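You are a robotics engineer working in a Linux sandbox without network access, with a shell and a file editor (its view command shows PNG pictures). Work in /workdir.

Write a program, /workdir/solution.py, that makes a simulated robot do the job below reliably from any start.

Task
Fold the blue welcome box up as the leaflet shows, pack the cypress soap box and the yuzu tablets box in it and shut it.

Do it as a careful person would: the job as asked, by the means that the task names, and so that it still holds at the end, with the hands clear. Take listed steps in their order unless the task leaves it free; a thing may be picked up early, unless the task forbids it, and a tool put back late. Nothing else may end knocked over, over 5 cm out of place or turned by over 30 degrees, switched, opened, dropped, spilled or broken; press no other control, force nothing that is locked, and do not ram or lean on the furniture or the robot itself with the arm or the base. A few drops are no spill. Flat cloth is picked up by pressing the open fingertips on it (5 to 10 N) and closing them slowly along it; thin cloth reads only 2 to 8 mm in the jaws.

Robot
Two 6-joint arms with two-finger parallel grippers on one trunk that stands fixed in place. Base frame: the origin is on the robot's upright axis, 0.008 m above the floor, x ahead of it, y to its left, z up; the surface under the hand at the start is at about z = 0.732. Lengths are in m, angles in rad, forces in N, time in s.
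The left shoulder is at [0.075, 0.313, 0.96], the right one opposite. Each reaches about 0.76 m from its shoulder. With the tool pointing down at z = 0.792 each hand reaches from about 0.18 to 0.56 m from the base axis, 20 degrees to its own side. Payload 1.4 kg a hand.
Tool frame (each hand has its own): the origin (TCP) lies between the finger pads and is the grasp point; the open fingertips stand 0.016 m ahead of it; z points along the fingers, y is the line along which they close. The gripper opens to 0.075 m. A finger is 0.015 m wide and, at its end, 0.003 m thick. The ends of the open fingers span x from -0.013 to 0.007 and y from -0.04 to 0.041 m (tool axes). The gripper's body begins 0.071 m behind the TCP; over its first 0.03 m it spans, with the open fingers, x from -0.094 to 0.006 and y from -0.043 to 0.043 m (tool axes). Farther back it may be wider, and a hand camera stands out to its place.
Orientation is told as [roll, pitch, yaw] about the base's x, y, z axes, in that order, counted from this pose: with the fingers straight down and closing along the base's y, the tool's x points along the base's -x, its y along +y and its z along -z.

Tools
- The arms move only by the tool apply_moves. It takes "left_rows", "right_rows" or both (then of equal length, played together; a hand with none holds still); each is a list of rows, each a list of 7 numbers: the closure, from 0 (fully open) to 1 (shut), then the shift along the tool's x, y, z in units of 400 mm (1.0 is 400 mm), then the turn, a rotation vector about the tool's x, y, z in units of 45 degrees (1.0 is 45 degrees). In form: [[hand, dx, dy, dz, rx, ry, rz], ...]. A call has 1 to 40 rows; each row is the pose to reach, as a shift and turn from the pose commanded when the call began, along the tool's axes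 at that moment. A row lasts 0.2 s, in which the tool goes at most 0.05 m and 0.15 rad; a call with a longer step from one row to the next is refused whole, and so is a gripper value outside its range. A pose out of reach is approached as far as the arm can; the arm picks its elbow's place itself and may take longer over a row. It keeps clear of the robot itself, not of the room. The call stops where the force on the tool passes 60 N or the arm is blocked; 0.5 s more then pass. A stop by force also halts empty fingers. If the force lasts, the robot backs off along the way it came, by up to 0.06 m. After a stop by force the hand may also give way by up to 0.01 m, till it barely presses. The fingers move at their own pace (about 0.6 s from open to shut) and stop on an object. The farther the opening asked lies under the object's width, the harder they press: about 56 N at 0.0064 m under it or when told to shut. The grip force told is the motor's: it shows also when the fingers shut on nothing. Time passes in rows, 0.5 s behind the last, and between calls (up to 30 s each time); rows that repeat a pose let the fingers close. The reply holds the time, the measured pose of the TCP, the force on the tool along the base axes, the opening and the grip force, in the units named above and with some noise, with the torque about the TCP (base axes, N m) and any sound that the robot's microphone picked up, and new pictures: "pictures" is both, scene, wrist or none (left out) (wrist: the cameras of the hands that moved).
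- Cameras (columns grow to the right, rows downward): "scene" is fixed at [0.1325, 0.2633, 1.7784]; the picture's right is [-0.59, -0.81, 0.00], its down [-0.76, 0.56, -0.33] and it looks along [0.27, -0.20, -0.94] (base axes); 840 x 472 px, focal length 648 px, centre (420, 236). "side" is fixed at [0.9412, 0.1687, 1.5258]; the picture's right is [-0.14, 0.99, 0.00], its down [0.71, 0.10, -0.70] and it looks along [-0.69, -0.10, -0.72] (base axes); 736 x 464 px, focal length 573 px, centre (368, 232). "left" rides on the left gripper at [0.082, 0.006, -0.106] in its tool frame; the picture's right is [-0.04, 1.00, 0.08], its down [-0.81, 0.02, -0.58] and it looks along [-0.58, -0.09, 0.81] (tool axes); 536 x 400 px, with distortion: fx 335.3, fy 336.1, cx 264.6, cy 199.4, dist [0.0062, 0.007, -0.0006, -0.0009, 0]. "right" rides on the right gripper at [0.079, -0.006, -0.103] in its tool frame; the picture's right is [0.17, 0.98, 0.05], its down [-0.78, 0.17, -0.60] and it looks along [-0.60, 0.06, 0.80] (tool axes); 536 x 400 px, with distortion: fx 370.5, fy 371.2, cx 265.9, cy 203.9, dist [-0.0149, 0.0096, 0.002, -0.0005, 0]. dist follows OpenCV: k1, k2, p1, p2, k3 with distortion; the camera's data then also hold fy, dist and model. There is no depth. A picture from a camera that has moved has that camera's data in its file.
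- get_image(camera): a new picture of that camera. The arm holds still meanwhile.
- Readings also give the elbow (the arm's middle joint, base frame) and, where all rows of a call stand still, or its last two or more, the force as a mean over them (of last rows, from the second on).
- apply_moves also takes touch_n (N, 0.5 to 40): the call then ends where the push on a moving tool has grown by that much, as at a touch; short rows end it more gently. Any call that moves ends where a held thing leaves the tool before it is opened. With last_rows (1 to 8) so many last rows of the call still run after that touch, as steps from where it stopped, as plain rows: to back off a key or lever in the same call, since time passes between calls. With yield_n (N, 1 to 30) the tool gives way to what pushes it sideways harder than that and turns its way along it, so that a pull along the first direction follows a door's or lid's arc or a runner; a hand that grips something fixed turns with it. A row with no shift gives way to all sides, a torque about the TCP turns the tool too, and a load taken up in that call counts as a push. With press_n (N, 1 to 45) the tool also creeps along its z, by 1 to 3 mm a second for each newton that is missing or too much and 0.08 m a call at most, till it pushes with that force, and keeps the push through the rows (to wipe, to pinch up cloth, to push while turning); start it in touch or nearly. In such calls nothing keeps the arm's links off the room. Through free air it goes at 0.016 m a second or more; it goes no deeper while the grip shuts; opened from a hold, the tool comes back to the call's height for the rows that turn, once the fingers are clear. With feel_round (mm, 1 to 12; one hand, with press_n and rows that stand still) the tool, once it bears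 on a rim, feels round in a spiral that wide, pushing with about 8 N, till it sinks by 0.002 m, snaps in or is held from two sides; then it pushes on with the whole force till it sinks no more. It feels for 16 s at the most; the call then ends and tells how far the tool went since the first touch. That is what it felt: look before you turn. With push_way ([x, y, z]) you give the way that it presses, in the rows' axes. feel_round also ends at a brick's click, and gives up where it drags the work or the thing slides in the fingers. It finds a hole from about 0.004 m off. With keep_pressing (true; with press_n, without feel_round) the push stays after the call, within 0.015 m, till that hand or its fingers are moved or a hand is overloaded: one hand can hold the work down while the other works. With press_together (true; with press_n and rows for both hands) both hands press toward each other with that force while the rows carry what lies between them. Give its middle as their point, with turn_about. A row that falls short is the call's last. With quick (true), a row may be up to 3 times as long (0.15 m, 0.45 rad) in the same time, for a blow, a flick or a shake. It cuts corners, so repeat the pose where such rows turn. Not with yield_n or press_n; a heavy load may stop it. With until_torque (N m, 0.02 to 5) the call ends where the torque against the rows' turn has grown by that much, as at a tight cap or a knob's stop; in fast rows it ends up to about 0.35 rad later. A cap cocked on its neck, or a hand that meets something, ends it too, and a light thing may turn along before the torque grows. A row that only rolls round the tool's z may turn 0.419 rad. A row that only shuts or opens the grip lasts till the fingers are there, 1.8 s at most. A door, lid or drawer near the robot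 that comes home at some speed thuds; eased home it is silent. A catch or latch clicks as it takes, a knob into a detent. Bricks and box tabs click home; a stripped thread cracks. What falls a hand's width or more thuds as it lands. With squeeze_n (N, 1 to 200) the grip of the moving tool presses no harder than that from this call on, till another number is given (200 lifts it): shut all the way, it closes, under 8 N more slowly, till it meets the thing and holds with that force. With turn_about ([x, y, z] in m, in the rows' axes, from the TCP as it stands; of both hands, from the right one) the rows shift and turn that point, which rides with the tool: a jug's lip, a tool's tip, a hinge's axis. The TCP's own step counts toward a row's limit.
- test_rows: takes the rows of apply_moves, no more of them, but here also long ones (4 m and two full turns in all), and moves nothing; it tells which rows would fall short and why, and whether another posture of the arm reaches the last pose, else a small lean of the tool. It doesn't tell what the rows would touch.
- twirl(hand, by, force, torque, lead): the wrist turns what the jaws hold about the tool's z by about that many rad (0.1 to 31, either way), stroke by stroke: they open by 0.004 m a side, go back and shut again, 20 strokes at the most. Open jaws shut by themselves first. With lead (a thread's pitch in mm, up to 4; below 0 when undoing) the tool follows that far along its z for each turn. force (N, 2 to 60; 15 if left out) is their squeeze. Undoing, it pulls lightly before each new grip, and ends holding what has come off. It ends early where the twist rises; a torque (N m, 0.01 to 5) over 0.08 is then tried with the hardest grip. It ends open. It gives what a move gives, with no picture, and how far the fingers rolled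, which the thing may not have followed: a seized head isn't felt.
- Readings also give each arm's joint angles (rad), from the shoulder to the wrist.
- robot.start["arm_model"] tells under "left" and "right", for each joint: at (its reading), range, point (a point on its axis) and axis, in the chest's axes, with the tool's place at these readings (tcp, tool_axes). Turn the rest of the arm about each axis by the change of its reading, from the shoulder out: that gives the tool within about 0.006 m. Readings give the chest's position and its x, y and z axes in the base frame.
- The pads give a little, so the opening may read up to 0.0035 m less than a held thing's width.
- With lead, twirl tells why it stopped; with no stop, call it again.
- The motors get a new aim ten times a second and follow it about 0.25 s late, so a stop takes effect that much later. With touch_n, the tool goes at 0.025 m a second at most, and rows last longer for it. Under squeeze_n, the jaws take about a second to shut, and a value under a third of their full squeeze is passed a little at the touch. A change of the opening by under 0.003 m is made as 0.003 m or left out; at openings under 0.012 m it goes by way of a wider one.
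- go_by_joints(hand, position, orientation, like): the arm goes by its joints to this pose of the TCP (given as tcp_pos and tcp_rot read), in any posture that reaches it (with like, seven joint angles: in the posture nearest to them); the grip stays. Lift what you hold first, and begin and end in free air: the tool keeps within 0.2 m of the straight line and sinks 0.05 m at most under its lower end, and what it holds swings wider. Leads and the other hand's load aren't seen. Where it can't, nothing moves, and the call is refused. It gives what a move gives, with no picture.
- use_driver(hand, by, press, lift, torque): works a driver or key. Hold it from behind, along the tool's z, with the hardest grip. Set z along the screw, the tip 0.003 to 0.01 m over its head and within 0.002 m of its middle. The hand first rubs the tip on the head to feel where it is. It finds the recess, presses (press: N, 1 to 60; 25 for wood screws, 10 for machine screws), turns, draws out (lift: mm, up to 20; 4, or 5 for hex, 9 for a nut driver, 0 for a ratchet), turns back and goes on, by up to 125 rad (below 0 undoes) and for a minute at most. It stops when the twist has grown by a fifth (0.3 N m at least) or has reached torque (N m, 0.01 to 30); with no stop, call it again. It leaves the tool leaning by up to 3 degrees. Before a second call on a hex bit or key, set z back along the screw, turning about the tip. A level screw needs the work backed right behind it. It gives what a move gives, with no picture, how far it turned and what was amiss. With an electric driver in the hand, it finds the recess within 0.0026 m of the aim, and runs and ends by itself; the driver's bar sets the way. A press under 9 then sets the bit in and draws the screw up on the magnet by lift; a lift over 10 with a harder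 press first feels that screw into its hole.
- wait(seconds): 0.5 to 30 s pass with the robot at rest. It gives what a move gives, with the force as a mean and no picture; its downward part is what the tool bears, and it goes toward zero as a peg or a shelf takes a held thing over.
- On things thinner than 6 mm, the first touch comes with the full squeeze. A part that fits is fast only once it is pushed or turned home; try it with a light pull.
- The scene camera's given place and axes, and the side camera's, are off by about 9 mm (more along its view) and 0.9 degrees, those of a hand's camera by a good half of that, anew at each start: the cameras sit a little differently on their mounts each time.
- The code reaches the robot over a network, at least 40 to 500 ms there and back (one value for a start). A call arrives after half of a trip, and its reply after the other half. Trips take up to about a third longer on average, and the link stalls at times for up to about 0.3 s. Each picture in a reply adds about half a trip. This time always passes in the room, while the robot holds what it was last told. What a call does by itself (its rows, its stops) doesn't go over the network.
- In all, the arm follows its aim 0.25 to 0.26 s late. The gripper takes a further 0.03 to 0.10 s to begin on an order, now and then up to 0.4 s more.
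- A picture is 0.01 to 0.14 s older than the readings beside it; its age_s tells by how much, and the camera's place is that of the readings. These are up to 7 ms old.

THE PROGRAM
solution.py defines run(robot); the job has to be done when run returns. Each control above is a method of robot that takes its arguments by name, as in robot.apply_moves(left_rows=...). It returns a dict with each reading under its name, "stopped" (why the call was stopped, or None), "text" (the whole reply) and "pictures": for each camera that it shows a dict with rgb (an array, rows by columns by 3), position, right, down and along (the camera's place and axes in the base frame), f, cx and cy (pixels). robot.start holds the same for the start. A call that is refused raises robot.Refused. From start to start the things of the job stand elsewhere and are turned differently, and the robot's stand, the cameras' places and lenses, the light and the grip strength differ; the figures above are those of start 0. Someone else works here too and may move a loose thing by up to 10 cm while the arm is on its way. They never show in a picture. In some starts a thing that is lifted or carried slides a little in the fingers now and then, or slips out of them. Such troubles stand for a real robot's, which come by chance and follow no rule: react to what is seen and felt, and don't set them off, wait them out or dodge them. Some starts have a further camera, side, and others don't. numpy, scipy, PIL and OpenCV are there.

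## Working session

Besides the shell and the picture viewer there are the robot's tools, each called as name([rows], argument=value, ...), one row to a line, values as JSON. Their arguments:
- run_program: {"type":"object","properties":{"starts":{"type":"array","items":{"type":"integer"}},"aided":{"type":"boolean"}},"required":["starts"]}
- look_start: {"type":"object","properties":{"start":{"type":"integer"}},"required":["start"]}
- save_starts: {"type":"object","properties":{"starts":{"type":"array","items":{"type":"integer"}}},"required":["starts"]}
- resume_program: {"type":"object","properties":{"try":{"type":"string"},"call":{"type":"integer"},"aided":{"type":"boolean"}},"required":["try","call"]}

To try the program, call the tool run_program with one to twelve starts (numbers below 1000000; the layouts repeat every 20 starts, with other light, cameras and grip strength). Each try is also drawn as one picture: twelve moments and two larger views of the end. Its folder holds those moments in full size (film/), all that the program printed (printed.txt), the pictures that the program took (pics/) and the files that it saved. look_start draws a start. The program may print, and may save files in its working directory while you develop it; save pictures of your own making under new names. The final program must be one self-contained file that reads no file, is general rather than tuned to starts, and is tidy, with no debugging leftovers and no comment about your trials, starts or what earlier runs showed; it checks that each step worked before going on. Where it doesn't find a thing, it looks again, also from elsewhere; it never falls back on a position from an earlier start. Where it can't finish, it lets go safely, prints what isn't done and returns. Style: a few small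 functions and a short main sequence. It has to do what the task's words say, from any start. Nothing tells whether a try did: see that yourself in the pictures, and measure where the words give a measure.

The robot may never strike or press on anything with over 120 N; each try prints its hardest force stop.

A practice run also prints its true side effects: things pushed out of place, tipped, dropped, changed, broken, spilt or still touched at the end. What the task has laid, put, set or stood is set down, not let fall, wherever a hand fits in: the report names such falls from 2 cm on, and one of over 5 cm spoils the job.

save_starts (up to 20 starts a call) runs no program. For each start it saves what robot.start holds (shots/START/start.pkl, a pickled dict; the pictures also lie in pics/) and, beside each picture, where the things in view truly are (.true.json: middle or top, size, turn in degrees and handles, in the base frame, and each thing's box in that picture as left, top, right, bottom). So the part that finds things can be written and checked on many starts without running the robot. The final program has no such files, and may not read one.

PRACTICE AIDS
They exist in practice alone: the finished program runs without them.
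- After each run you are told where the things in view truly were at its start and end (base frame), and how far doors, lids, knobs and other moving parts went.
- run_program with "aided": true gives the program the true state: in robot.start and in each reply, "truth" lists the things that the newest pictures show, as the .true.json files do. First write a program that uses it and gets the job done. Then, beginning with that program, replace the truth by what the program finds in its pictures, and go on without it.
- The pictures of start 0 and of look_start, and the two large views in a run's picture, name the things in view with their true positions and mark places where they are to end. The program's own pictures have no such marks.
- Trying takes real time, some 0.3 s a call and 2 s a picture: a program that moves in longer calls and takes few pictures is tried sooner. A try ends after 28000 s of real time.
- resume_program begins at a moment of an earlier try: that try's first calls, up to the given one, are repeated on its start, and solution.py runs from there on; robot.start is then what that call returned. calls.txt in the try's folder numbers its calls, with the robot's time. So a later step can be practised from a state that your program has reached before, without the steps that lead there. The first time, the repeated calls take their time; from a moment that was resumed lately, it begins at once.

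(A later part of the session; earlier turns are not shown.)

```bash
cd /workdir && ls && ls src keep && wc -l src/*.py && cat dev/mk.sh
```

```text
__pycache__
dev
keep
pics
runs
shots
solution.py
src
start0
v
keep:
i_shut_072.py
sol_062.py
sol_071.py
sol_081.py
sol_094.py
sol_098.py
sol_103.py
sol_119.py
src_079
src_090
src_094
src_098
src_103
src_119

src:
a_geo.py
b_box.py
c_see.py
d_arm.py
e_rig.py
f_items.py
g_fold.py
h_pack.py
i_shut.py
z_main.py
  116 src/a_geo.py
   84 src/b_box.py
  175 src/c_see.py
  144 src/d_arm.py
  240 src/e_rig.py
   73 src/f_items.py
  371 src/g_fold.py
  202 src/h_pack.py
  166 src/i_shut.py
   20 src/z_main.py
 1591 total
#!/bin/bash
# mk.sh [python assignments: RESUME=('046_start9',120) STOP='pry' PICS=('roll_side',)]
cd /workdir; (cat src/*.py dev/hook.py; echo "RESUME, STOP, PICS = None, None, ()"; for a in "$@"; do echo "$a"; done) > solution.py; python3 -m py_compile solution.py
```

```bash
cd /workdir && cat src/*.py > solution.py && python3 -m py_compile solution.py && cat src/a_geo.py src/b_box.py src/d_arm.py
```

```text
"""Folds the mailer box, packs the two small boxes in it and shuts it.

Lengths are in mm, angles in degrees, forces in N; poses are 4x4 matrices. The box frame lies on the table under the
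middle of the box's floor, with x toward the lid. Moves are written for the left hand and mirrored for the right.
"""
import re
from collections import namedtuple
from contextlib import suppress
from itertools import product

import cv2
import numpy as np
from scipy.ndimage import uniform_filter1d
from scipy.spatial.transform import Rotation

inv, norm = np.linalg.inv, np.linalg.norm
HANDS = ('left', 'right')
SIDE = {'left': 1, 'right': -1}
OTHER = {'left': 'right', 'right': 'left'}
DOWN = np.diag([-1., 1., -1.])


def turn(axis, deg):
    x, y, z = axis
    k = np.array([[0, -z, y], [z, 0, -x], [-y, x, 0]], float)
    a = np.radians(deg)
    return np.eye(3) + np.sin(a) * k + (1 - np.cos(a)) * k @ k


def rx(deg):
    return turn((1, 0, 0), deg)


def ry(deg):
    return turn((0, 1, 0), deg)


def rz(deg):
    return turn((0, 0, 1), deg)


def from_vec(v):
    n = norm(v)
    return turn(np.asarray(v) / n, n) if n > 1e-12 else np.eye(3)


def to_vec(r):
    return Rotation.from_matrix(r).as_rotvec(degrees=True)


def pose(r=np.eye(3), p=(0, 0, 0)):
    m = np.eye(4)
    m[:3, :3], m[:3, 3] = r, p
    return m


def nudge(v):
    """The pose for a shift v[:3] and a rotation vector v[3:]."""
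    return pose(from_vec(v[3:6]), v[:3])


def about(point, axis, deg):
    r = turn(axis, deg)
    return pose(r, point - r @ point)


def carry(m, points):
    return np.asarray(points, float) @ m[:3, :3].T + m[:3, 3]


def between(a, b, s):
    return pose(a[:3, :3] @ from_vec(s * to_vec(a[:3, :3].T @ b[:3, :3])), a[:3, 3] * (1 - s) + b[:3, 3] * s)


def gap(a, b):
    """The distance and the angle between two poses."""
    return norm(a[:3, 3] - b[:3, 3]), norm(to_vec(a[:3, :3].T @ b[:3, :3]))


def read_pose(reply, hand):
    r = Rotation.from_euler('xyz', reply[hand + '_tcp_rot']).as_matrix()
    return pose(r @ DOWN, 1000 * np.array(reply[hand + '_tcp_pos']))


def camera_pose(pic):
    r = Rotation.from_matrix(np.stack([pic['right'], pic['down'], pic['along']], 1)).as_matrix()
    return pose(r, 1000 * np.array(pic['position']))


def project(pic, cam, points):
    p = (np.asarray(points, float) - cam[:3, 3]) @ cam[:3, :3]
    z = np.maximum(p[..., 2], 1.)
    x, y = p[..., 0] / z, p[..., 1] / z
    k1, k2, p1, p2 = pic.get('dist', np.zeros(5))[:4]
    r = np.minimum(x * x + y * y, 2.)
    f, near = 1 + k1 * r + k2 * r * r, r < 2
    x, y = (x * f + near * (2 * p1 * x * y + p2 * (r + 2 * x * x)),
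            y * f + near * (p1 * (r + 2 * y * y) + 2 * p2 * x * y))
    return np.stack([pic['f'] * x + pic['cx'] - .5, pic.get('fy', pic['f']) * y + pic['cy'] - .5], -1)


def sample(image, uv):
    uv = np.clip(uv, -1e4, 1e4).astype(np.float32)
    return cv2.remap(image, uv[..., 0], uv[..., 1], cv2.INTER_LINEAR)


def solve(residuals, sigma, tolerance, x):
    """Robust least squares with a prior of zero +- sigma: the parameters and their information matrix."""
    prior = np.diag(np.power(sigma, -2.))
    for _ in range(3):
        r = residuals(x)
        j = np.stack([(residuals(x + .01 * e) - r) / .01 for e in np.eye(len(x))], 1)
        weighted = j.T / (1 + (r / tolerance) ** 2)
        information = weighted @ j + prior
        x = x - np.linalg.solve(information, weighted @ r + prior @ x)
    return x, information


# ---------------------------------------------------------------- the box's shape

CARD = 3.


def cut_blank():
    """name: (parent, a point on the crease, the crease's axis, outline) for each panel of the flat blank."""
    def both(half):
        return half + [(x, -y) for x, y in half[::-1]]

    tuck = [(209, 77.3), (238, 77.3), (246.5, 76), (254.5, 70.8), (259.6, 62.7), (260.9, 54)]
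    ear = [(54.8, 90), (54.8, 134.7), (57.8, 137.7), (91.7, 137.7), (106, 113.2), (107.9, 90)]
    wing = [(111.2, 82.2), (117.6, 99.8), (128.1, 112.1), (140, 121.9), (155, 131.1), (185.9, 131.1), (202.4, 82.2)]
    panels = {'floor': (None, (0, 1, 0), both([(51.5, 93.2), (-51.5, 93.2)])),
              'front': ('floor', (0, 1, 0), both([(-51.5, 90), (-109.4, 90)])),
              'back': ('floor', (0, -1, 0), both([(51.5, 90), (109.5, 90)])),
              'lid': ('back', (0, -1, 0), both([(109.5, 82.2), (209, 82.2)])),
              'tuck': ('lid', (0, -1, 0), both(tuck))}
    for hand, s in SIDE.items():
        for name, parent, outline in (
                ('front ear', 'front', [(-x, y) for x, y in ear]), ('back ear', 'back', ear), ('wing', 'lid', wing),
                ('outer', 'floor', [(-52.8, 93.2), (-52.8, 151.4), (52.8, 151.4), (52.8, 93.2)]),
                ('top', hand + ' outer', [(-49, 151.4), (-49, 158.1), (49, 158.1), (49, 151.4)]),
                ('inner', hand + ' top', [(-48.8, 158.1), (-46, 214.6), (46, 214.6), (48.8, 158.1)])):
            panels[f'{hand} {name}'] = (parent, (s, 0, 0), [(x, s * y) for x, y in outline])
    return {name: (parent, np.r_[outline[0], 0.], axis, np.c_[outline, np.zeros(len(outline))])
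            for name, (parent, axis, outline) in panels.items()}


PANELS = cut_blank()


def card_surfaces():
    """The planes that bound the panels (plane, blue or not, panel) and points on their rims (point, tangent, panel)."""
    planes, rims = [], []
    for n, (name, (_, _, _, outline)) in enumerate(PANELS.items()):
        creases = [(p, axis) for other, (parent, p, axis, _) in PANELS.items() if name in (other, parent)]
        planes += [(0, 0, s, -CARD / 2, 1, n) for s in (1, -1)]
        for a, b in zip(outline, np.roll(outline, 1, 0)):
            along = (b - a) / norm(b - a)
            out = np.cross(along, (0, 0, 1))
            out *= np.sign(out @ (a - outline.mean(0)))
            planes.append((*out, -out @ a, any(norm(np.cross([a - p, b - p], axis)) < .1 for p, axis in creases), n))
            rims += [(*p[:2], s * CARD / 2, *along, n) for s in (1, -1)
                     for p in np.linspace(a, b, int(norm(b - a) / 5) + 2)[1:-1]]
    planes, rims = np.array(planes), np.array(rims)
    return planes[:, :4], planes[:, 4] > 0, planes[:, 5].astype(int), rims[:, :3], rims[:, 3:6], rims[:, 6].astype(int)


PLANES, PLANE_BLUE, PLANE_PANEL, RIM, RIM_ALONG, RIM_PANEL = card_surfaces()


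def panel_poses(folds):
    """Each panel's pose in the box frame at these angles of the creases."""
    poses = {None: pose(p=(0, 0, CARD / 2))}
    for name, (parent, point, axis, _) in PANELS.items():
        poses[name] = poses[parent] @ about(point, axis, folds[name]) if folds.get(name) else poses[parent]
    return {name: poses[name] for name in PANELS}


def outlines(place, folds):
    return [carry(place @ m, PANELS[name][3]) for name, m in panel_poses(folds).items()]


def rim_points(folds, which, ahead=0.):
    m = np.array(list(panel_poses(folds).values()))[RIM_PANEL[which]]
    return np.einsum('nij,nj->ni', m[:, :3, :3], RIM[which] + ahead * RIM_ALONG[which]) + m[:, :3, 3]


def meets_blue(folds, eye, rays):
    """Whether each ray first meets a blue face of the card, and not a brown cut edge or nothing."""
    planes = np.einsum('ni,nij->nj', PLANES, inv(list(panel_poses(folds).values()))[PLANE_PANEL])
    slope = (planes[:, :3] @ rays.T).astype(np.float32) + 1e-9
    depth = -(planes @ np.r_[eye, 1]).astype(np.float32)[:, None] / slope
    nearest, blue = np.full(len(rays), np.inf), np.zeros(len(rays), bool)
    for n in range(len(PANELS)):
        own = PLANE_PANEL == n
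        entries = np.where(slope[own] < 0, depth[own], 0)
        entry = entries.max(0)
        hit = entry < np.minimum(nearest, np.where(slope[own] > 0, depth[own], np.inf).min(0))
        nearest[hit], blue[hit] = entry[hit], PLANE_BLUE[own][entries[:, hit].argmax(0)]
    return blue


# ---------------------------------------------------------------- the arms

TIP = 16.3
OPEN = 75.
MIRROR = np.diag([1., -1., 1., 1.])
JOINTS = [0, 1, 3, 4, 5, 6]
MASSES = np.array([.1, 1.47, .98, .47, .4, .65])  # kg, of the link behind each joint
SAG = np.array([0, .05, .05, .35, .1, 0])  # degrees per N m that the joints' readings miss
PLAY = np.array([0, 0, 0, .12, .1, 0])
STIFFNESS = np.array([80, 80, 80, 30, 15, 15])  # N m per rad
ERRORS = np.array([2] * 6 + [15] * 3 + [1] * 3 + [3, 3, 6] + [.5] * 3)  # of the joints, the base and the camera's mount
Row = namedtuple('Row', 'q tool tip effort')


class Trouble(Exception):
    """A step has gone wrong."""


class Arm:
    """An arm's kinematics, its calibration and what it was last told."""

    def __init__(self, start, hand):
        model, chest = start['arm_model'][hand], np.array(start['chest position'])
        self.zero, self.range = (np.degrees(model[k])[JOINTS] for k in ('at', 'range'))
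        self.range[2, 0] = 24  # the elbow is kept short of its dead point
        self.points = 1000 * (np.array(model['point'])[JOINTS] + chest)
        self.axes = np.array([a / norm(a) for a in np.array(model['axis'])[JOINTS]])
        self.tool = pose(Rotation.from_matrix(np.array(model['tool_axes']).T).as_matrix(), 1000 * (model['tcp'] + chest))
        self.hand, self.offsets, self.base, self.mount = hand, np.zeros(6), np.eye(4), np.eye(4)
        self.read(start)
        self.settle(self.width)
        self.lens = start['pictures'][hand]
        self.eye = pose(p=(0, 0, -TIP)) @ self.bracket(self.lens)

    def read(self, reply):
        rounded = np.degrees(reply[self.hand + '_joint angles'])[JOINTS]
        self.q = self.inverse(read_pose(reply, self.hand), rounded, (-360, 360))[0]
        self.width, self.grip = 1000 * reply[self.hand + '_gripper_width'], reply[self.hand + '_grasp_force']

    def holds_item(self):
        return 36 < self.width < 62 and self.grip > 1

    def settle(self, width):
        """Takes the measured pose as the commanded one, as the robot does after a stop."""
        self.told = Row(self.q, self.forward(self.q)[0], self.tip(), np.r_[width, 0, 0, 0])

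    def fall_short(self, before, miss):
        """Takes the last row back toward the one before, by the distance and the angle that the robot has refused."""
        s = min(1, np.dot(miss, (1, 2)) / (np.dot(gap(before.tool, self.told.tool), (1, 2)) + 1e-6))
        q, effort = self.told.q * (1 - s) + before.q * s, self.told.effort * (1 - s) + before.effort * s
        self.told = Row(q, self.forward(q)[0], between(self.told.tip, before.tip, s), effort)

    def forward(self, q):
        """The tool's pose, and a point and the axis of each joint."""
        m, points, axes = np.eye(4), [], []
        for point, axis, deg in zip(self.points, self.axes, q - self.zero):
            m = m @ about(point, axis, deg)
            points.append(carry(m, point))
            axes.append(m[:3, :3] @ axis)
        return m @ self.tool, np.array(points), np.array(axes)

    def inverse(self, goal, q, limits):
        """The joint angles near q for a pose of the tool, and by how much they miss it."""
        for _ in range(30):
            m, points, axes = self.forward(q)
            miss = np.r_[goal[:3, 3] - m[:3, 3], 3 * to_vec(goal[:3, :3] @ m[:3, :3].T)]
            if norm(miss) < .02:
                break
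            j = np.vstack([np.radians(np.cross(axes, m[:3, 3] - points)).T, 3 * axes.T])
            for _ in range(2):  # once more without the joints that are at their limits
                step = np.linalg.solve(j.T @ j + 1e-3 * np.eye(6), j.T @ miss)
                j = j * (np.clip(q + step, *limits) != q)
            q = np.clip(q + step * min(1, 25 / np.abs(step).max()), *limits)
        return q, norm(miss)

    def bend(self, q):
        """How far the joints give under the arm's own weight, beyond their readings."""
        tool, p, axes = self.forward(q)
        middles = np.array([p[1], *(p[1:4] + p[2:5]) / 2, p[5], carry(tool, (-44, 0, -85))])
        load = np.array([np.cross(MASSES[j:] @ (middles[j:] - p[j]), (0, 0, -.00981)) @ axes[j] for j in range(6)])
        return SAG * load + PLAY * np.tanh(load / .03)

    def tip(self):
        """The true pose of the point between the fingertips."""
        return self.base @ self.forward(self.q + self.offsets + self.bend(self.q))[0] @ pose(p=(0, 0, TIP))

    def bracket(self, pic):
        """The camera's pose on the tool, as its data give it."""
        return inv(self.forward(self.q)[0]) @ camera_pose(pic)

    def camera(self, pic):
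        return self.tip() @ pose(p=(0, 0, -TIP)) @ self.bracket(pic) @ self.mount

    def sees(self, tip, points):
        """How many of the points the camera has in view at that pose of the tip."""
        uv = project(self.lens, tip @ self.eye, points) / self.lens['rgb'].shape[1::-1]
        return np.all((uv > .04) & (uv < (.96, .75)), 1).sum()

    def command(self, tip, push, q):
        """The joint angles to ask for so that the tip is at that pose and pushes with that force, and the miss."""
        tip = inv(self.base) @ tip
        true, miss = self.inverse(tip @ pose(p=(0, 0, -TIP)), q + self.offsets, self.range.T)
        _, points, axes = self.forward(true)
        torques = np.cross(axes, tip[:3, 3] - points) @ (push @ self.base[:3, :3]) / 1000
        return true - self.offsets - self.bend(true - self.offsets) + torques * (np.degrees(1 / STIFFNESS) + SAG), miss

    def row(self, tip, effort, q):
        q, miss = self.command(tip, effort[1:], q)
        if miss > 60:
            raise Trouble(f'a pose is out of the {self.hand} hand\'s reach')
        return Row(q, self.forward(q)[0], tip, effort)

    def encode(self, row):
        m = inv(self.told.tool) @ row.tool
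        return np.r_[np.clip(1 - row.effort[0] / OPEN, 0, 1), m[:3, 3] / 400, to_vec(m[:3, :3]) / 45].tolist()

    def room(self, tip):
        """The margin that a pose of the tip leaves to the joints' limits and to the stand's beam."""
        q, miss = self.command(tip, np.zeros(3), np.array([0., 40, 80, 50, 90, 0]))
        parts = carry(self.forward(q)[0], [(-44, 0, -78), (90, 0, -118)])
        beam = np.hypot(parts[:, 0] - 145, np.maximum(parts[:, 2] - 880, 0)) - (79, 55)
        return min(*(q - self.range[:, 0]), *(self.range[:, 1] - q), *beam) - miss

    def calibrate(self, sightings, place):
        """Fits the joints' offsets, the base and the camera's mount to pictures of the flat blank."""
        def camera(x, q, bracket):
            return nudge(x[6:12]) @ inv(place) @ self.forward(q + x[:6])[0] @ bracket @ nudge(x[12:])

        def misses(x):
            slips = [(weight, inv(seen) @ camera(x, q, bracket)) for q, bracket, seen, weight in fits]
            return np.concatenate([weight @ np.r_[m[:3, 3], to_vec(m[:3, :3])] for weight, m in slips])

        x, fits = np.zeros(18), []
        for q, bracket, pic in sightings:
            fit = fit_camera(View(pic, place @ camera(x, q, bracket)), place, (1, 4) if len(fits) > 3 else (1, 4, 12))
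            if fit:
                spread = .64 * inv(fit[1]) + np.diag([.3] * 3 + [.08] * 3) ** 2
                fits.append((q, bracket, fit[0], np.linalg.cholesky(inv(spread)).T))
                x, _ = solve(misses, ERRORS, 3 if len(fits) > 4 else 100, x)
        if len(fits) < 6 or np.median(np.abs(misses(x))) > 2:
            return None
        return x[:6], place @ nudge(x[6:12]) @ inv(place), nudge(x[12:])
```

```bash
cd /workdir && cat src/h_pack.py src/i_shut.py src/z_main.py
```

```text
# ---------------------------------------------------------------- handling the small boxes

def nearer_hand(item):
    return 'left' if item.place[1, 3] > 0 else 'right'


def facing(hand, item):
    """The frame at a small box whose x points away from that hand's shoulder."""
    x, y = item.place[:2, 3] - SHOULDER * (1, SIDE[hand])
    return pose(rz(np.degrees(np.arctan2(y, x))), item.place[:3, 3])


def grasp_room(rig, hand, grasp):
    return min(rig.room(hand, at(0, 0, z, **grasp)) for z in (5, 60))


def best_grasp(rig, hand, item):
    """Makes the item's frame that of the next moves; gives the yaw and the leans that reach it best."""
    def ease(grasp):
        room = min(8, grasp_room(rig, hand, grasp))
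        return room - abs(grasp['lean'] - 12) / 10 - abs(grasp['out']) / 3 - at(0, 0, 0, **grasp)[0][:3, 0] @ forward

    rig.frame = item.place
    forward = rig.own(hand, np.eye(4))[:3, 0]
    return max((dict(yaw=yaw, lean=lean, out=out) for yaw in (0, 180) for lean in (0, 12, 22, 32)
                for out in (0, -8, 8)), key=ease)


def look_closely(rig, hand, item, ways, reach):
    """Finds a small box anew from the first of these waypoints that shows all of it, drawn back as far as that needs."""
    corners = carry(item.place, list(product((-52, 52), (-32, 32), (0, HEIGHT))))
    ways = [shifted(way, *back * way[0][:2, 0], 0) for back in range(0, 61, 10) for way in ways]
    rig.go(hand, max(ways, key=lambda way: (min(3, rig.room(hand, way)), rig.sees(hand, way, corners))), hold=1)
    found = find_items(rig.view(hand), item.place[:3, 3], reach)
    if not found:
        raise Trouble('a small box is no longer where it was')
    return found[0]


def draw_near(rig, hand, item):
    """Rakes a small box toward the shoulder, with the fingertips behind it; gives it as it should lie then."""
    rig.frame = facing(hand, item)
    behind = np.abs(rig.own(hand, item.place)[0, :2]) @ item.size / 2 + 20
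    path = (-20, 60), (behind, 30), (behind, -2), (behind - 100, -2), (behind - 90, 15), (behind - 100, 70)
    rig.go(hand, [at(x, 0, z, yaw=0, lean=38, width=30, spot=CORNER) for x, z in path], step=10)
    return item._replace(place=pose(p=-80 * rig.frame[:3, 0]) @ item.place)


def come_over(rig, hand, item):
    """Finds a small box anew from high above it, and draws it near if it lies too far off for a grip."""
    high = [at(-45 - 1.5 * lean, 0, 130, yaw=0, lean=lean, width=OPEN) for lean in (0, 10, 20, 30)]
    for _ in range(3):
        rig.frame = facing(hand, item)
        item = look_closely(rig, hand, item, high, 120)
        if norm(item.place[:2, 3]) < 500 or grasp_room(rig, hand, best_grasp(rig, hand, item)) > 0:
            return item
        item = draw_near(rig, hand, item)
    raise Trouble('a small box stays out of reach')


def take(rig, hand, item):
    """Grips a small box across its width, looking at it twice on the way down; gives the hand's lean."""
    item = come_over(rig, hand, item)
    item = look_closely(rig, hand, item, [at(0, 0, 60, width=OPEN, **best_grasp(rig, hand, item))], 25)
    grasp = best_grasp(rig, hand, item)
    rig.go(hand, [at(0, 0, z, width=OPEN, **grasp) for z in (60, 5)], step=15)
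    if item.size[0] < 1.7 * item.size[1]:  # the stubby soap box is solid and heavy
        rig.go(hand, opened(rig.here(hand), 0), hold=6, squeeze_n=8)
    else:
        grip_gently(rig, hand)
    carry_to(rig, hand, [at(0, 0, 26, **grasp)])
    return grasp['lean']


def grip_gently(rig, hand):
    """Narrows the jaws bit by bit till they hold, each time from afar, as their own steps would crush a carton."""
    for width in np.arange(51.5, 38, -.1):
        rig.go(hand, opened(rig.here(hand), width + 6), hold=1, squeeze_n=200)
        rig.go(hand, opened(rig.here(hand), width), hold=2, squeeze_n=3)
        if rig.arms[hand].grip > 2.3:
            return


def carry_to(rig, hand, ways, step=25.):
    rig.go(hand, [opened(way, rig.arms[hand].told.effort[0]) for way in ways], step=step)
    if not rig.arms[hand].holds_item():
        raise Trouble('a small box is not in the jaws')


def set_down(rig, hand, way):
    """Lowers what the hand holds till it rests, and lets it go."""
    carry_to(rig, hand, [shifted(way, 0, 0, 12), way] + [pushing(way, 0, 0, -2)] * 3, step=12)
    loose = opened(way, rig.arms[hand].width + 7)
    rig.go(hand, [loose] * 4 + [shifted(loose, 0, 0, 90)], step=20, squeeze_n=200)


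def flat_goal(rig):
    """Where the flat blank is to lie: as near to HOME as the leaflet, which stands somewhere behind it, surely allows."""
    ways = np.array([rz(deg)[:, 0] for deg in range(-22, 23, 2)]).T
    behind = np.maximum((np.vstack(outlines(rig.place, {})) @ ways).max(0), 530)
    room = (behind - (np.vstack(outlines(np.eye(4), {})) @ ways).max(0)) / ways[0]
    return min(HOME[0, 3], room.min())


def work_area(rig, x):
    """How far each cell of MAP is from where the blank and the hands will pass."""
    free = np.ones(MAP.shape[:2], np.uint8)
    for s in np.linspace(0, 1, 12):
        for p in outlines(between(rig.place, pose(p=(x, 0, TABLE)), s), {}):
            cv2.fillConvexPoly(free, cells(p), 0)
    for near, far, side in ((x - 110, 480, 200), (x - 55, 435, 215), (325, 375, 260), (x, max(x + 261, 575), 135)):
        cv2.fillConvexPoly(free, cells(np.array([(near, -side, 0), (near, side, 0), (far, side, 0), (far, -side, 0)])), 0)
    return CELL * cv2.distanceTransform(free, cv2.DIST_L2, 5)


def in_the_way(item, area, margin):
    points = [(a * item.size[0], b * item.size[1], 0) for a in (-.5, 0, .5) for b in (-.5, .5)]
    columns, rows = cells(carry(item.place, points)).T
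    return area[rows, columns].min() < margin


def bare_table(view, distance):
    """How far each cell of MAP is from the table's rim and from other things than the small box at that distance."""
    colours, wood, pale = (cv2.blur(view.from_above(m, TABLE), (3, 3)) for m in surfaces(view))
    ring, table = (distance > 60) & (distance < 90), wood * pale > .3
    if table[ring].mean() < .3:
        return np.zeros_like(wood)
    change = colours - np.median(colours[ring & table], 0)
    steep = cv2.morphologyEx(colours, cv2.MORPH_GRADIENT, np.ones((3, 3))).max(2)
    odd = ((np.ptp(change, axis=2) > .2) | (np.abs(change.mean(2)) > .4) | (steep > .1)) & (distance > 62)
    _, marks, sizes, _ = cv2.connectedComponentsWithStats(np.uint8(odd))
    room = CELL * cv2.distanceTransform(np.uint8(~odd | (sizes[marks, cv2.CC_STAT_AREA] < 150)), cv2.DIST_L2, 5)
    _, patches = cv2.connectedComponents(np.uint8(room > 12))
    return room * (patches == patches.flat[distance.argmin()])


def free_spot(rig, hand, item, area):
    """A place near a small box that is clear of everything and of the work area, and easy to reach."""
    distance, reach = (norm(MAP[..., :2] - p, axis=2) for p in (item.place[:2, 3], SHOULDER * (1, SIDE[hand])))
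    room = np.maximum(*(bare_table(rig.view(camera), distance) for camera in ('scene', hand)))
    clearance = cv2.erode(np.minimum(room, area), np.ones(np.int32(item.size / CELL)))
    merit = np.minimum(clearance, 30) - 100 * (clearance < 12) - distance / 20 - np.maximum(np.abs(reach - 370) - 110, 0) / 4
    if merit.max() < -20:
        raise Trouble('there is no free place for a small box that is in the way')
    return pose(p=MAP.reshape(-1, 3)[merit.argmax()] + (0, 0, TABLE))


def set_aside(rig, item, area):
    hand = nearer_hand(item)
    spot, lean = free_spot(rig, hand, item, area), take(rig, hand, item)
    rig.frame = spot
    carry_to(rig, hand, [at(0, 0, 24, yaw=0, lean=lean)])
    set_down(rig, hand, at(0, 0, 5, yaw=0, lean=lean))


def make_room(rig):
    """Sets the small boxes aside where they are in the way."""
    rig.goal = flat_goal(rig)
    area = work_area(rig, rig.goal)
    for margin in range(13, 0, -2):
        items = [item for item in spot_items(rig, 2) if in_the_way(item, area, margin)]
        if not items:
            rig.park()
            rig.look()
            return
        attempt(rig, set_aside, items[0], area)
    raise Trouble('a small box stays in the way')


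def put_in(rig, item, level):
    """Lays a small box in the tray, on so many others; the hand leans back, so that the wrist clears the open lid."""
    hand = nearer_hand(item)
    lean = take(rig, hand, item)
    rig.frame = rig.place
    carry_to(rig, hand, [at(20, 310, 30, yaw=-20, lean=lean), at(-25, 235, 30, lean=lean)])
    rig.look(hands=[])
    carry_to(rig, hand, [at(0, y, 92, lean=lean, back=14) for y in (200, 0)])
    set_down(rig, hand, at(12, 0, CARD + 11 + level * HEIGHT, lean=lean, back=14))
    rig.go(hand, shifted(rig.here(hand), -15, 150, 20))


def contents(rig):
    """The colour in the middle of the tray, apart from its brightness."""
    view = rig.view('scene')
    points = carry(rig.place, [[(x, y, 25) for x in range(-10, 31, 2) for y in range(-30, 31, 2)]])
    colour = np.median(sample(surfaces(view)[0], project(view.pic, view.camera, points))[0], 0)
    return colour - colour.mean()


def pack(rig):
    packed = 0
    for _ in range(8):
        item = min(spot_items(rig, 2 - packed), key=lambda i: i.size[0])
        before = contents(rig)
        attempt(rig, put_in, item, packed)
        rig.look()
        packed += int(norm(contents(rig) - before) > .12)
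        if packed == 2:
            return
    raise Trouble('a small box could not be put in')


# ---------------------------------------------------------------- shutting

RIDGE = -15.  # the lid is led from a little beyond its middle, toward the holding hand, about which the box would turn


def riding(panel, folds, way):
    """A waypoint whose pose is given over the flat blank, carried along with a panel."""
    return panel_poses({**TRAY, **folds})[panel] @ way[0], way[1]


def fold_wing(rig, hand):
    """Sweeps a wing round with one finger and pinches it toward the lid, which the other finger backs."""
    def way(deg, force=0., inset=0.):
        reach = np.interp(deg, (60, 130), (125, 120)) - inset
        point, normal = on('left wing', {**TRAY, 'left wing': deg}, 163, reach, -2.5)
        width = np.interp(deg, (90, 135), (60, 55.5 - point[0]))
        return at(*point, out=60, width=width, spot=(-5, -width / 2, 0), push=force * normal * (deg > now - 10))

    now = rig.folds[hand + ' wing']
    grip_front(rig, OTHER[hand])
    rig.go(hand, [shifted(way(-25), -30, 90, 30), shifted(way(-25), 0, 40, 15), way(-25)])
    for arc in ((0, 15, 30, 45), (60, 75, 90), (105, 120, 135)):
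        rig.go(hand, [way(deg, np.interp(deg, (45, 105, 120, 135), (5, 3, 3, 2))) for deg in arc])
    rig.go(hand, [way(150, 1), way(167)], hold=20)
    rig.go(hand, [way(deg, 0, 7) for deg in (145, 130, 115, 100, 80)])
    rig.go(hand, [shifted(way(80), 0, 60, 20), PARK])
    free_front(rig, OTHER[hand])


def holds_side(rig, hand):
    """Whether a finger that presses hard on the top of a side wall is still up there."""
    return rig.trail(hand)[2] < 13.5


def fold_tuck(rig, hand):
    """Takes the tuck flap by its faces and turns it over."""
    def way(deg, lid=0., reach=22., width=0.):
        return riding('tuck', {'tuck': deg, 'lid': lid}, at(209 + reach, 30, 0, out=20, back=-90, width=width))

    now = rig.folds['tuck'], rig.folds['lid']
    rig.go(hand, [shifted(way(*now, 40, 50), 0, 120, 10), way(*now, 40, 50), way(*now, 22, 50)])
    rig.go(hand, way(*now, 22, 16), hold=2)
    rig.go(hand, way(*now), hold=3, squeeze_n=30)
    for deg in np.linspace(now[0] + 10, 95, 8):
        rig.go(hand, way(deg, -deg / 7.5), hold=20 if deg == 95 else 0)
        if not holds_side(rig, OTHER[hand]):
            raise Trouble('the holding finger has slipped off')
    rig.go(hand, [way(deg, (58 - deg) / 2.9) for deg in np.linspace(95, 58, 4)], hold=1)
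    rig.go(hand, [way(58, 0, 22, 30)] * 3 + [way(58, 0, 70, 30), way(20, 0, 70, 30)], squeeze_n=200)
    rig.folds.update(lid=1., tuck=50.)


def ridge_way(lid, tuck, slack=0., down=0., ahead=0., reach=36.):
    """The open jaws astride the fold between the lid and the tuck flap, with a fingertip on each."""
    near = on('tuck', {'tuck': tuck}, 209 + reach, RIDGE, -CARD / 2)[0] - (0, 0, CARD / 2)
    tilt = np.interp(lid, (0, 25), (np.interp(tuck, (60, 110), (-5, 5)), 30))
    width = (near[2] + CARD / 2) / cos(tilt) + slack
    return riding('lid', {'lid': lid},
                  at(*near, out=20, back=-89 - tilt, width=width, spot=(6.5, -width / 2, 0), push=(ahead, 0, -down)))


def felt_folds(rig, hand):
    """The angles of the lid and the tuck flap, from where the fingertips touch them."""
    def bearing(tip, x, lid):
        ahead, _, up = tip - on('lid', {**TRAY, 'lid': lid}, x, 0, 0)[0]
        return 90 + np.degrees(np.arctan2(-up, -ahead) + CARD / 2 / np.hypot(up, ahead))

    arm = rig.arms[hand]
    near, far = carry(rig.own(hand, arm.tip()), [(6.5, s * arm.width / 2, 0) for s in (-1, 1)])
    lid = bearing(far, 109.5, 0)
    return lid, bearing(near, 209, lid) - lid


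def lower_ridge(rig, hand):
    """Leads the lid down by its ridge till the tuck flap is in; the push sets the one's angle, the opening the other's."""
    lid, drag, pinch = 12., 0., 0.
    for _ in range(24):
        tuck = np.interp(lid, (12, 32), (105, 116))
        way = ridge_way(lid, tuck, 0, np.interp(lid, (0, 60), (5, 3)) + drag * sin(lid), 2 * sin(lid) - drag * cos(lid))
        rig.go(hand, opened(way, way[1][0] - pinch))
        felt = felt_folds(rig, hand)
        if felt[0] > 66 or lid > 70:
            return
        if lid >= 20:
            drag, pinch = np.clip((drag, pinch) + np.subtract((lid, tuck), felt) * (.15, .3), (-2, 0), (14, 12))
        lid = np.clip(felt[0] + 13, lid, lid + np.interp(lid, (12, 20, 44, 60), (8, 6, 6, 4)))  # waits for a lid that sticks
    raise Trouble('the lid does not come down')


def lid_way(deg, force=0., width=65., tilt=0.):
    """The far fingertip on the lid."""
    point, normal = on('lid', {**TRAY, 'lid': deg}, 175.5, RIDGE, -2)
    return at(*point, out=20, back=tilt, width=width, spot=(6.5, width / 2, 0), push=force * normal)


def hold_side(rig, hand):
    """Presses the box on the table by the top of a side wall, out of the lid's way; lightly first, in case of a miss."""
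    for y in (88, 85.5, 91):
        top = at(0, y, 61, yaw=0, out=40, width=OPEN, spot=(0, -OPEN / 2, 0))
        hold(rig, hand, pushing(top, 0, 0, -9))
        if rig.trail(hand)[2] < 7:
            rig.go(hand, [pushing(top, 0, 0, -force) for force in range(12, 35, 2)])
            if holds_side(rig, hand):
                rig.look(hands=[OTHER[hand]])
                return
        let_go(rig, hand)
        rig.look(hands=[OTHER[hand]])
    raise Trouble('the finger does not find the top of the side wall')


def open_lid(rig, hand):
    """Pushes a lid whose tuck flap has missed back up, and beyond, so that it stays upright."""
    def way(lid):
        edge = on('tuck', {**TRAY, 'lid': lid, 'tuck': rig.folds['tuck']}, 261, 10, 0)[0]
        return at(*edge - (3, 0, 14), out=20, push=(2, 0, 0))

    hold_side(rig, OTHER[hand])
    ways = [way(lid) for lid in np.linspace(rig.folds['lid'] + 5, -42, 12)]
    rig.go(hand, [shifted(ways[0], -30, 0, z) for z in (70, 0)])
    rig.go(hand, ways, hold=20)
    rig.go(hand, [*ways[:-6:-1], shifted(ways[-5], -90, 0, 20), PARK])
    let_go(rig, OTHER[hand])


def press_lid(rig, hand, *approach):
    """Presses the lid home, once its tuck flap is in, till its crease has set, and eases off."""
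    rig.go(hand, [*approach, lid_way(90, 5)])
    rig.go(hand, lid_way(90, 12), hold=100)
    rig.go(hand, [*(lid_way(90, force) for force in range(10, -1, -2)), shifted(lid_way(90), 0, 0, 15)], step=.7)
    rig.go(hand, shifted(lid_way(90), 0, 0, 100))


def close_lid(rig, hand):
    """Brings the lid down with the tuck flap bent in, so that it passes behind the front wall."""
    hold_side(rig, OTHER[hand])
    if rig.folds['tuck'] < 40:
        fold_tuck(rig, hand)
    else:
        rig.go(hand, shifted(ridge_way(0, 30, 35), 0, 120, 30))
    rig.go(hand, [ridge_way(rig.folds['lid'], deg, slack, reach=43) for deg, slack in ((30, 35), (48, 20))])
    rig.go(hand, [ridge_way(lid, deg, 12, down, 1, 41) for lid, deg, down in ((6, 60, 3), (9, 75, 4), (9, 90, 5))], step=8)
    lower_ridge(rig, hand)
    rig.go(hand, lid_way(73, 3, 38, 28), step=1)
    rig.go(hand, lid_way(76, 4, 44, 15), step=1)
    rig.go(hand, lid_way(82, 4), step=1.5)
    press_lid(rig, hand)
    let_go(rig, OTHER[hand])


def shut(rig):
    states = [{'lid': lid, 'tuck': tuck} for lid in range(-9, 94, 3) for tuck in (0, 40, 55, 70, min(105, 178 - lid))]
    for _ in range(5):
        if rig.folds['lid'] < 20:
            for hand in HANDS:
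                crease(rig, hand + ' wing', 89, 78, fold_wing, hand)
            attempt(rig, close_lid, 'right')
        elif rig.folds['lid'] < 62:
            attempt(rig, open_lid, 'right')
        else:
            attempt(rig, press_lid, 'right', shifted(lid_way(90), 0, 0, 100))
        rig.look(states)
        if rig.folds['lid'] > 86:
            return
    raise Trouble(f"the lid stands open by {90 - rig.folds['lid']:.0f} degrees")


# ---------------------------------------------------------------- the job

STEPS = [('finding the box', calibrate), ('making room', make_room), ('raising the front and back walls', raise_walls),
         ('folding the ears in', fold_ears), ('rolling the side walls', roll_sides), ('packing', pack),
         ('shutting the lid', shut)]


def run(robot):
    rig = Rig(robot)
    for n, (_, step) in enumerate(STEPS):
        try:
            step(rig)
        except (Trouble, robot.Refused) as trouble:
            print(f"Stopped, since {trouble}. Not done: {', '.join(name for name, _ in STEPS[n:])}.")
            with suppress(Trouble, robot.Refused):
                rig.retreat()
            return
    print('The box is folded, packed and shut.')
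```

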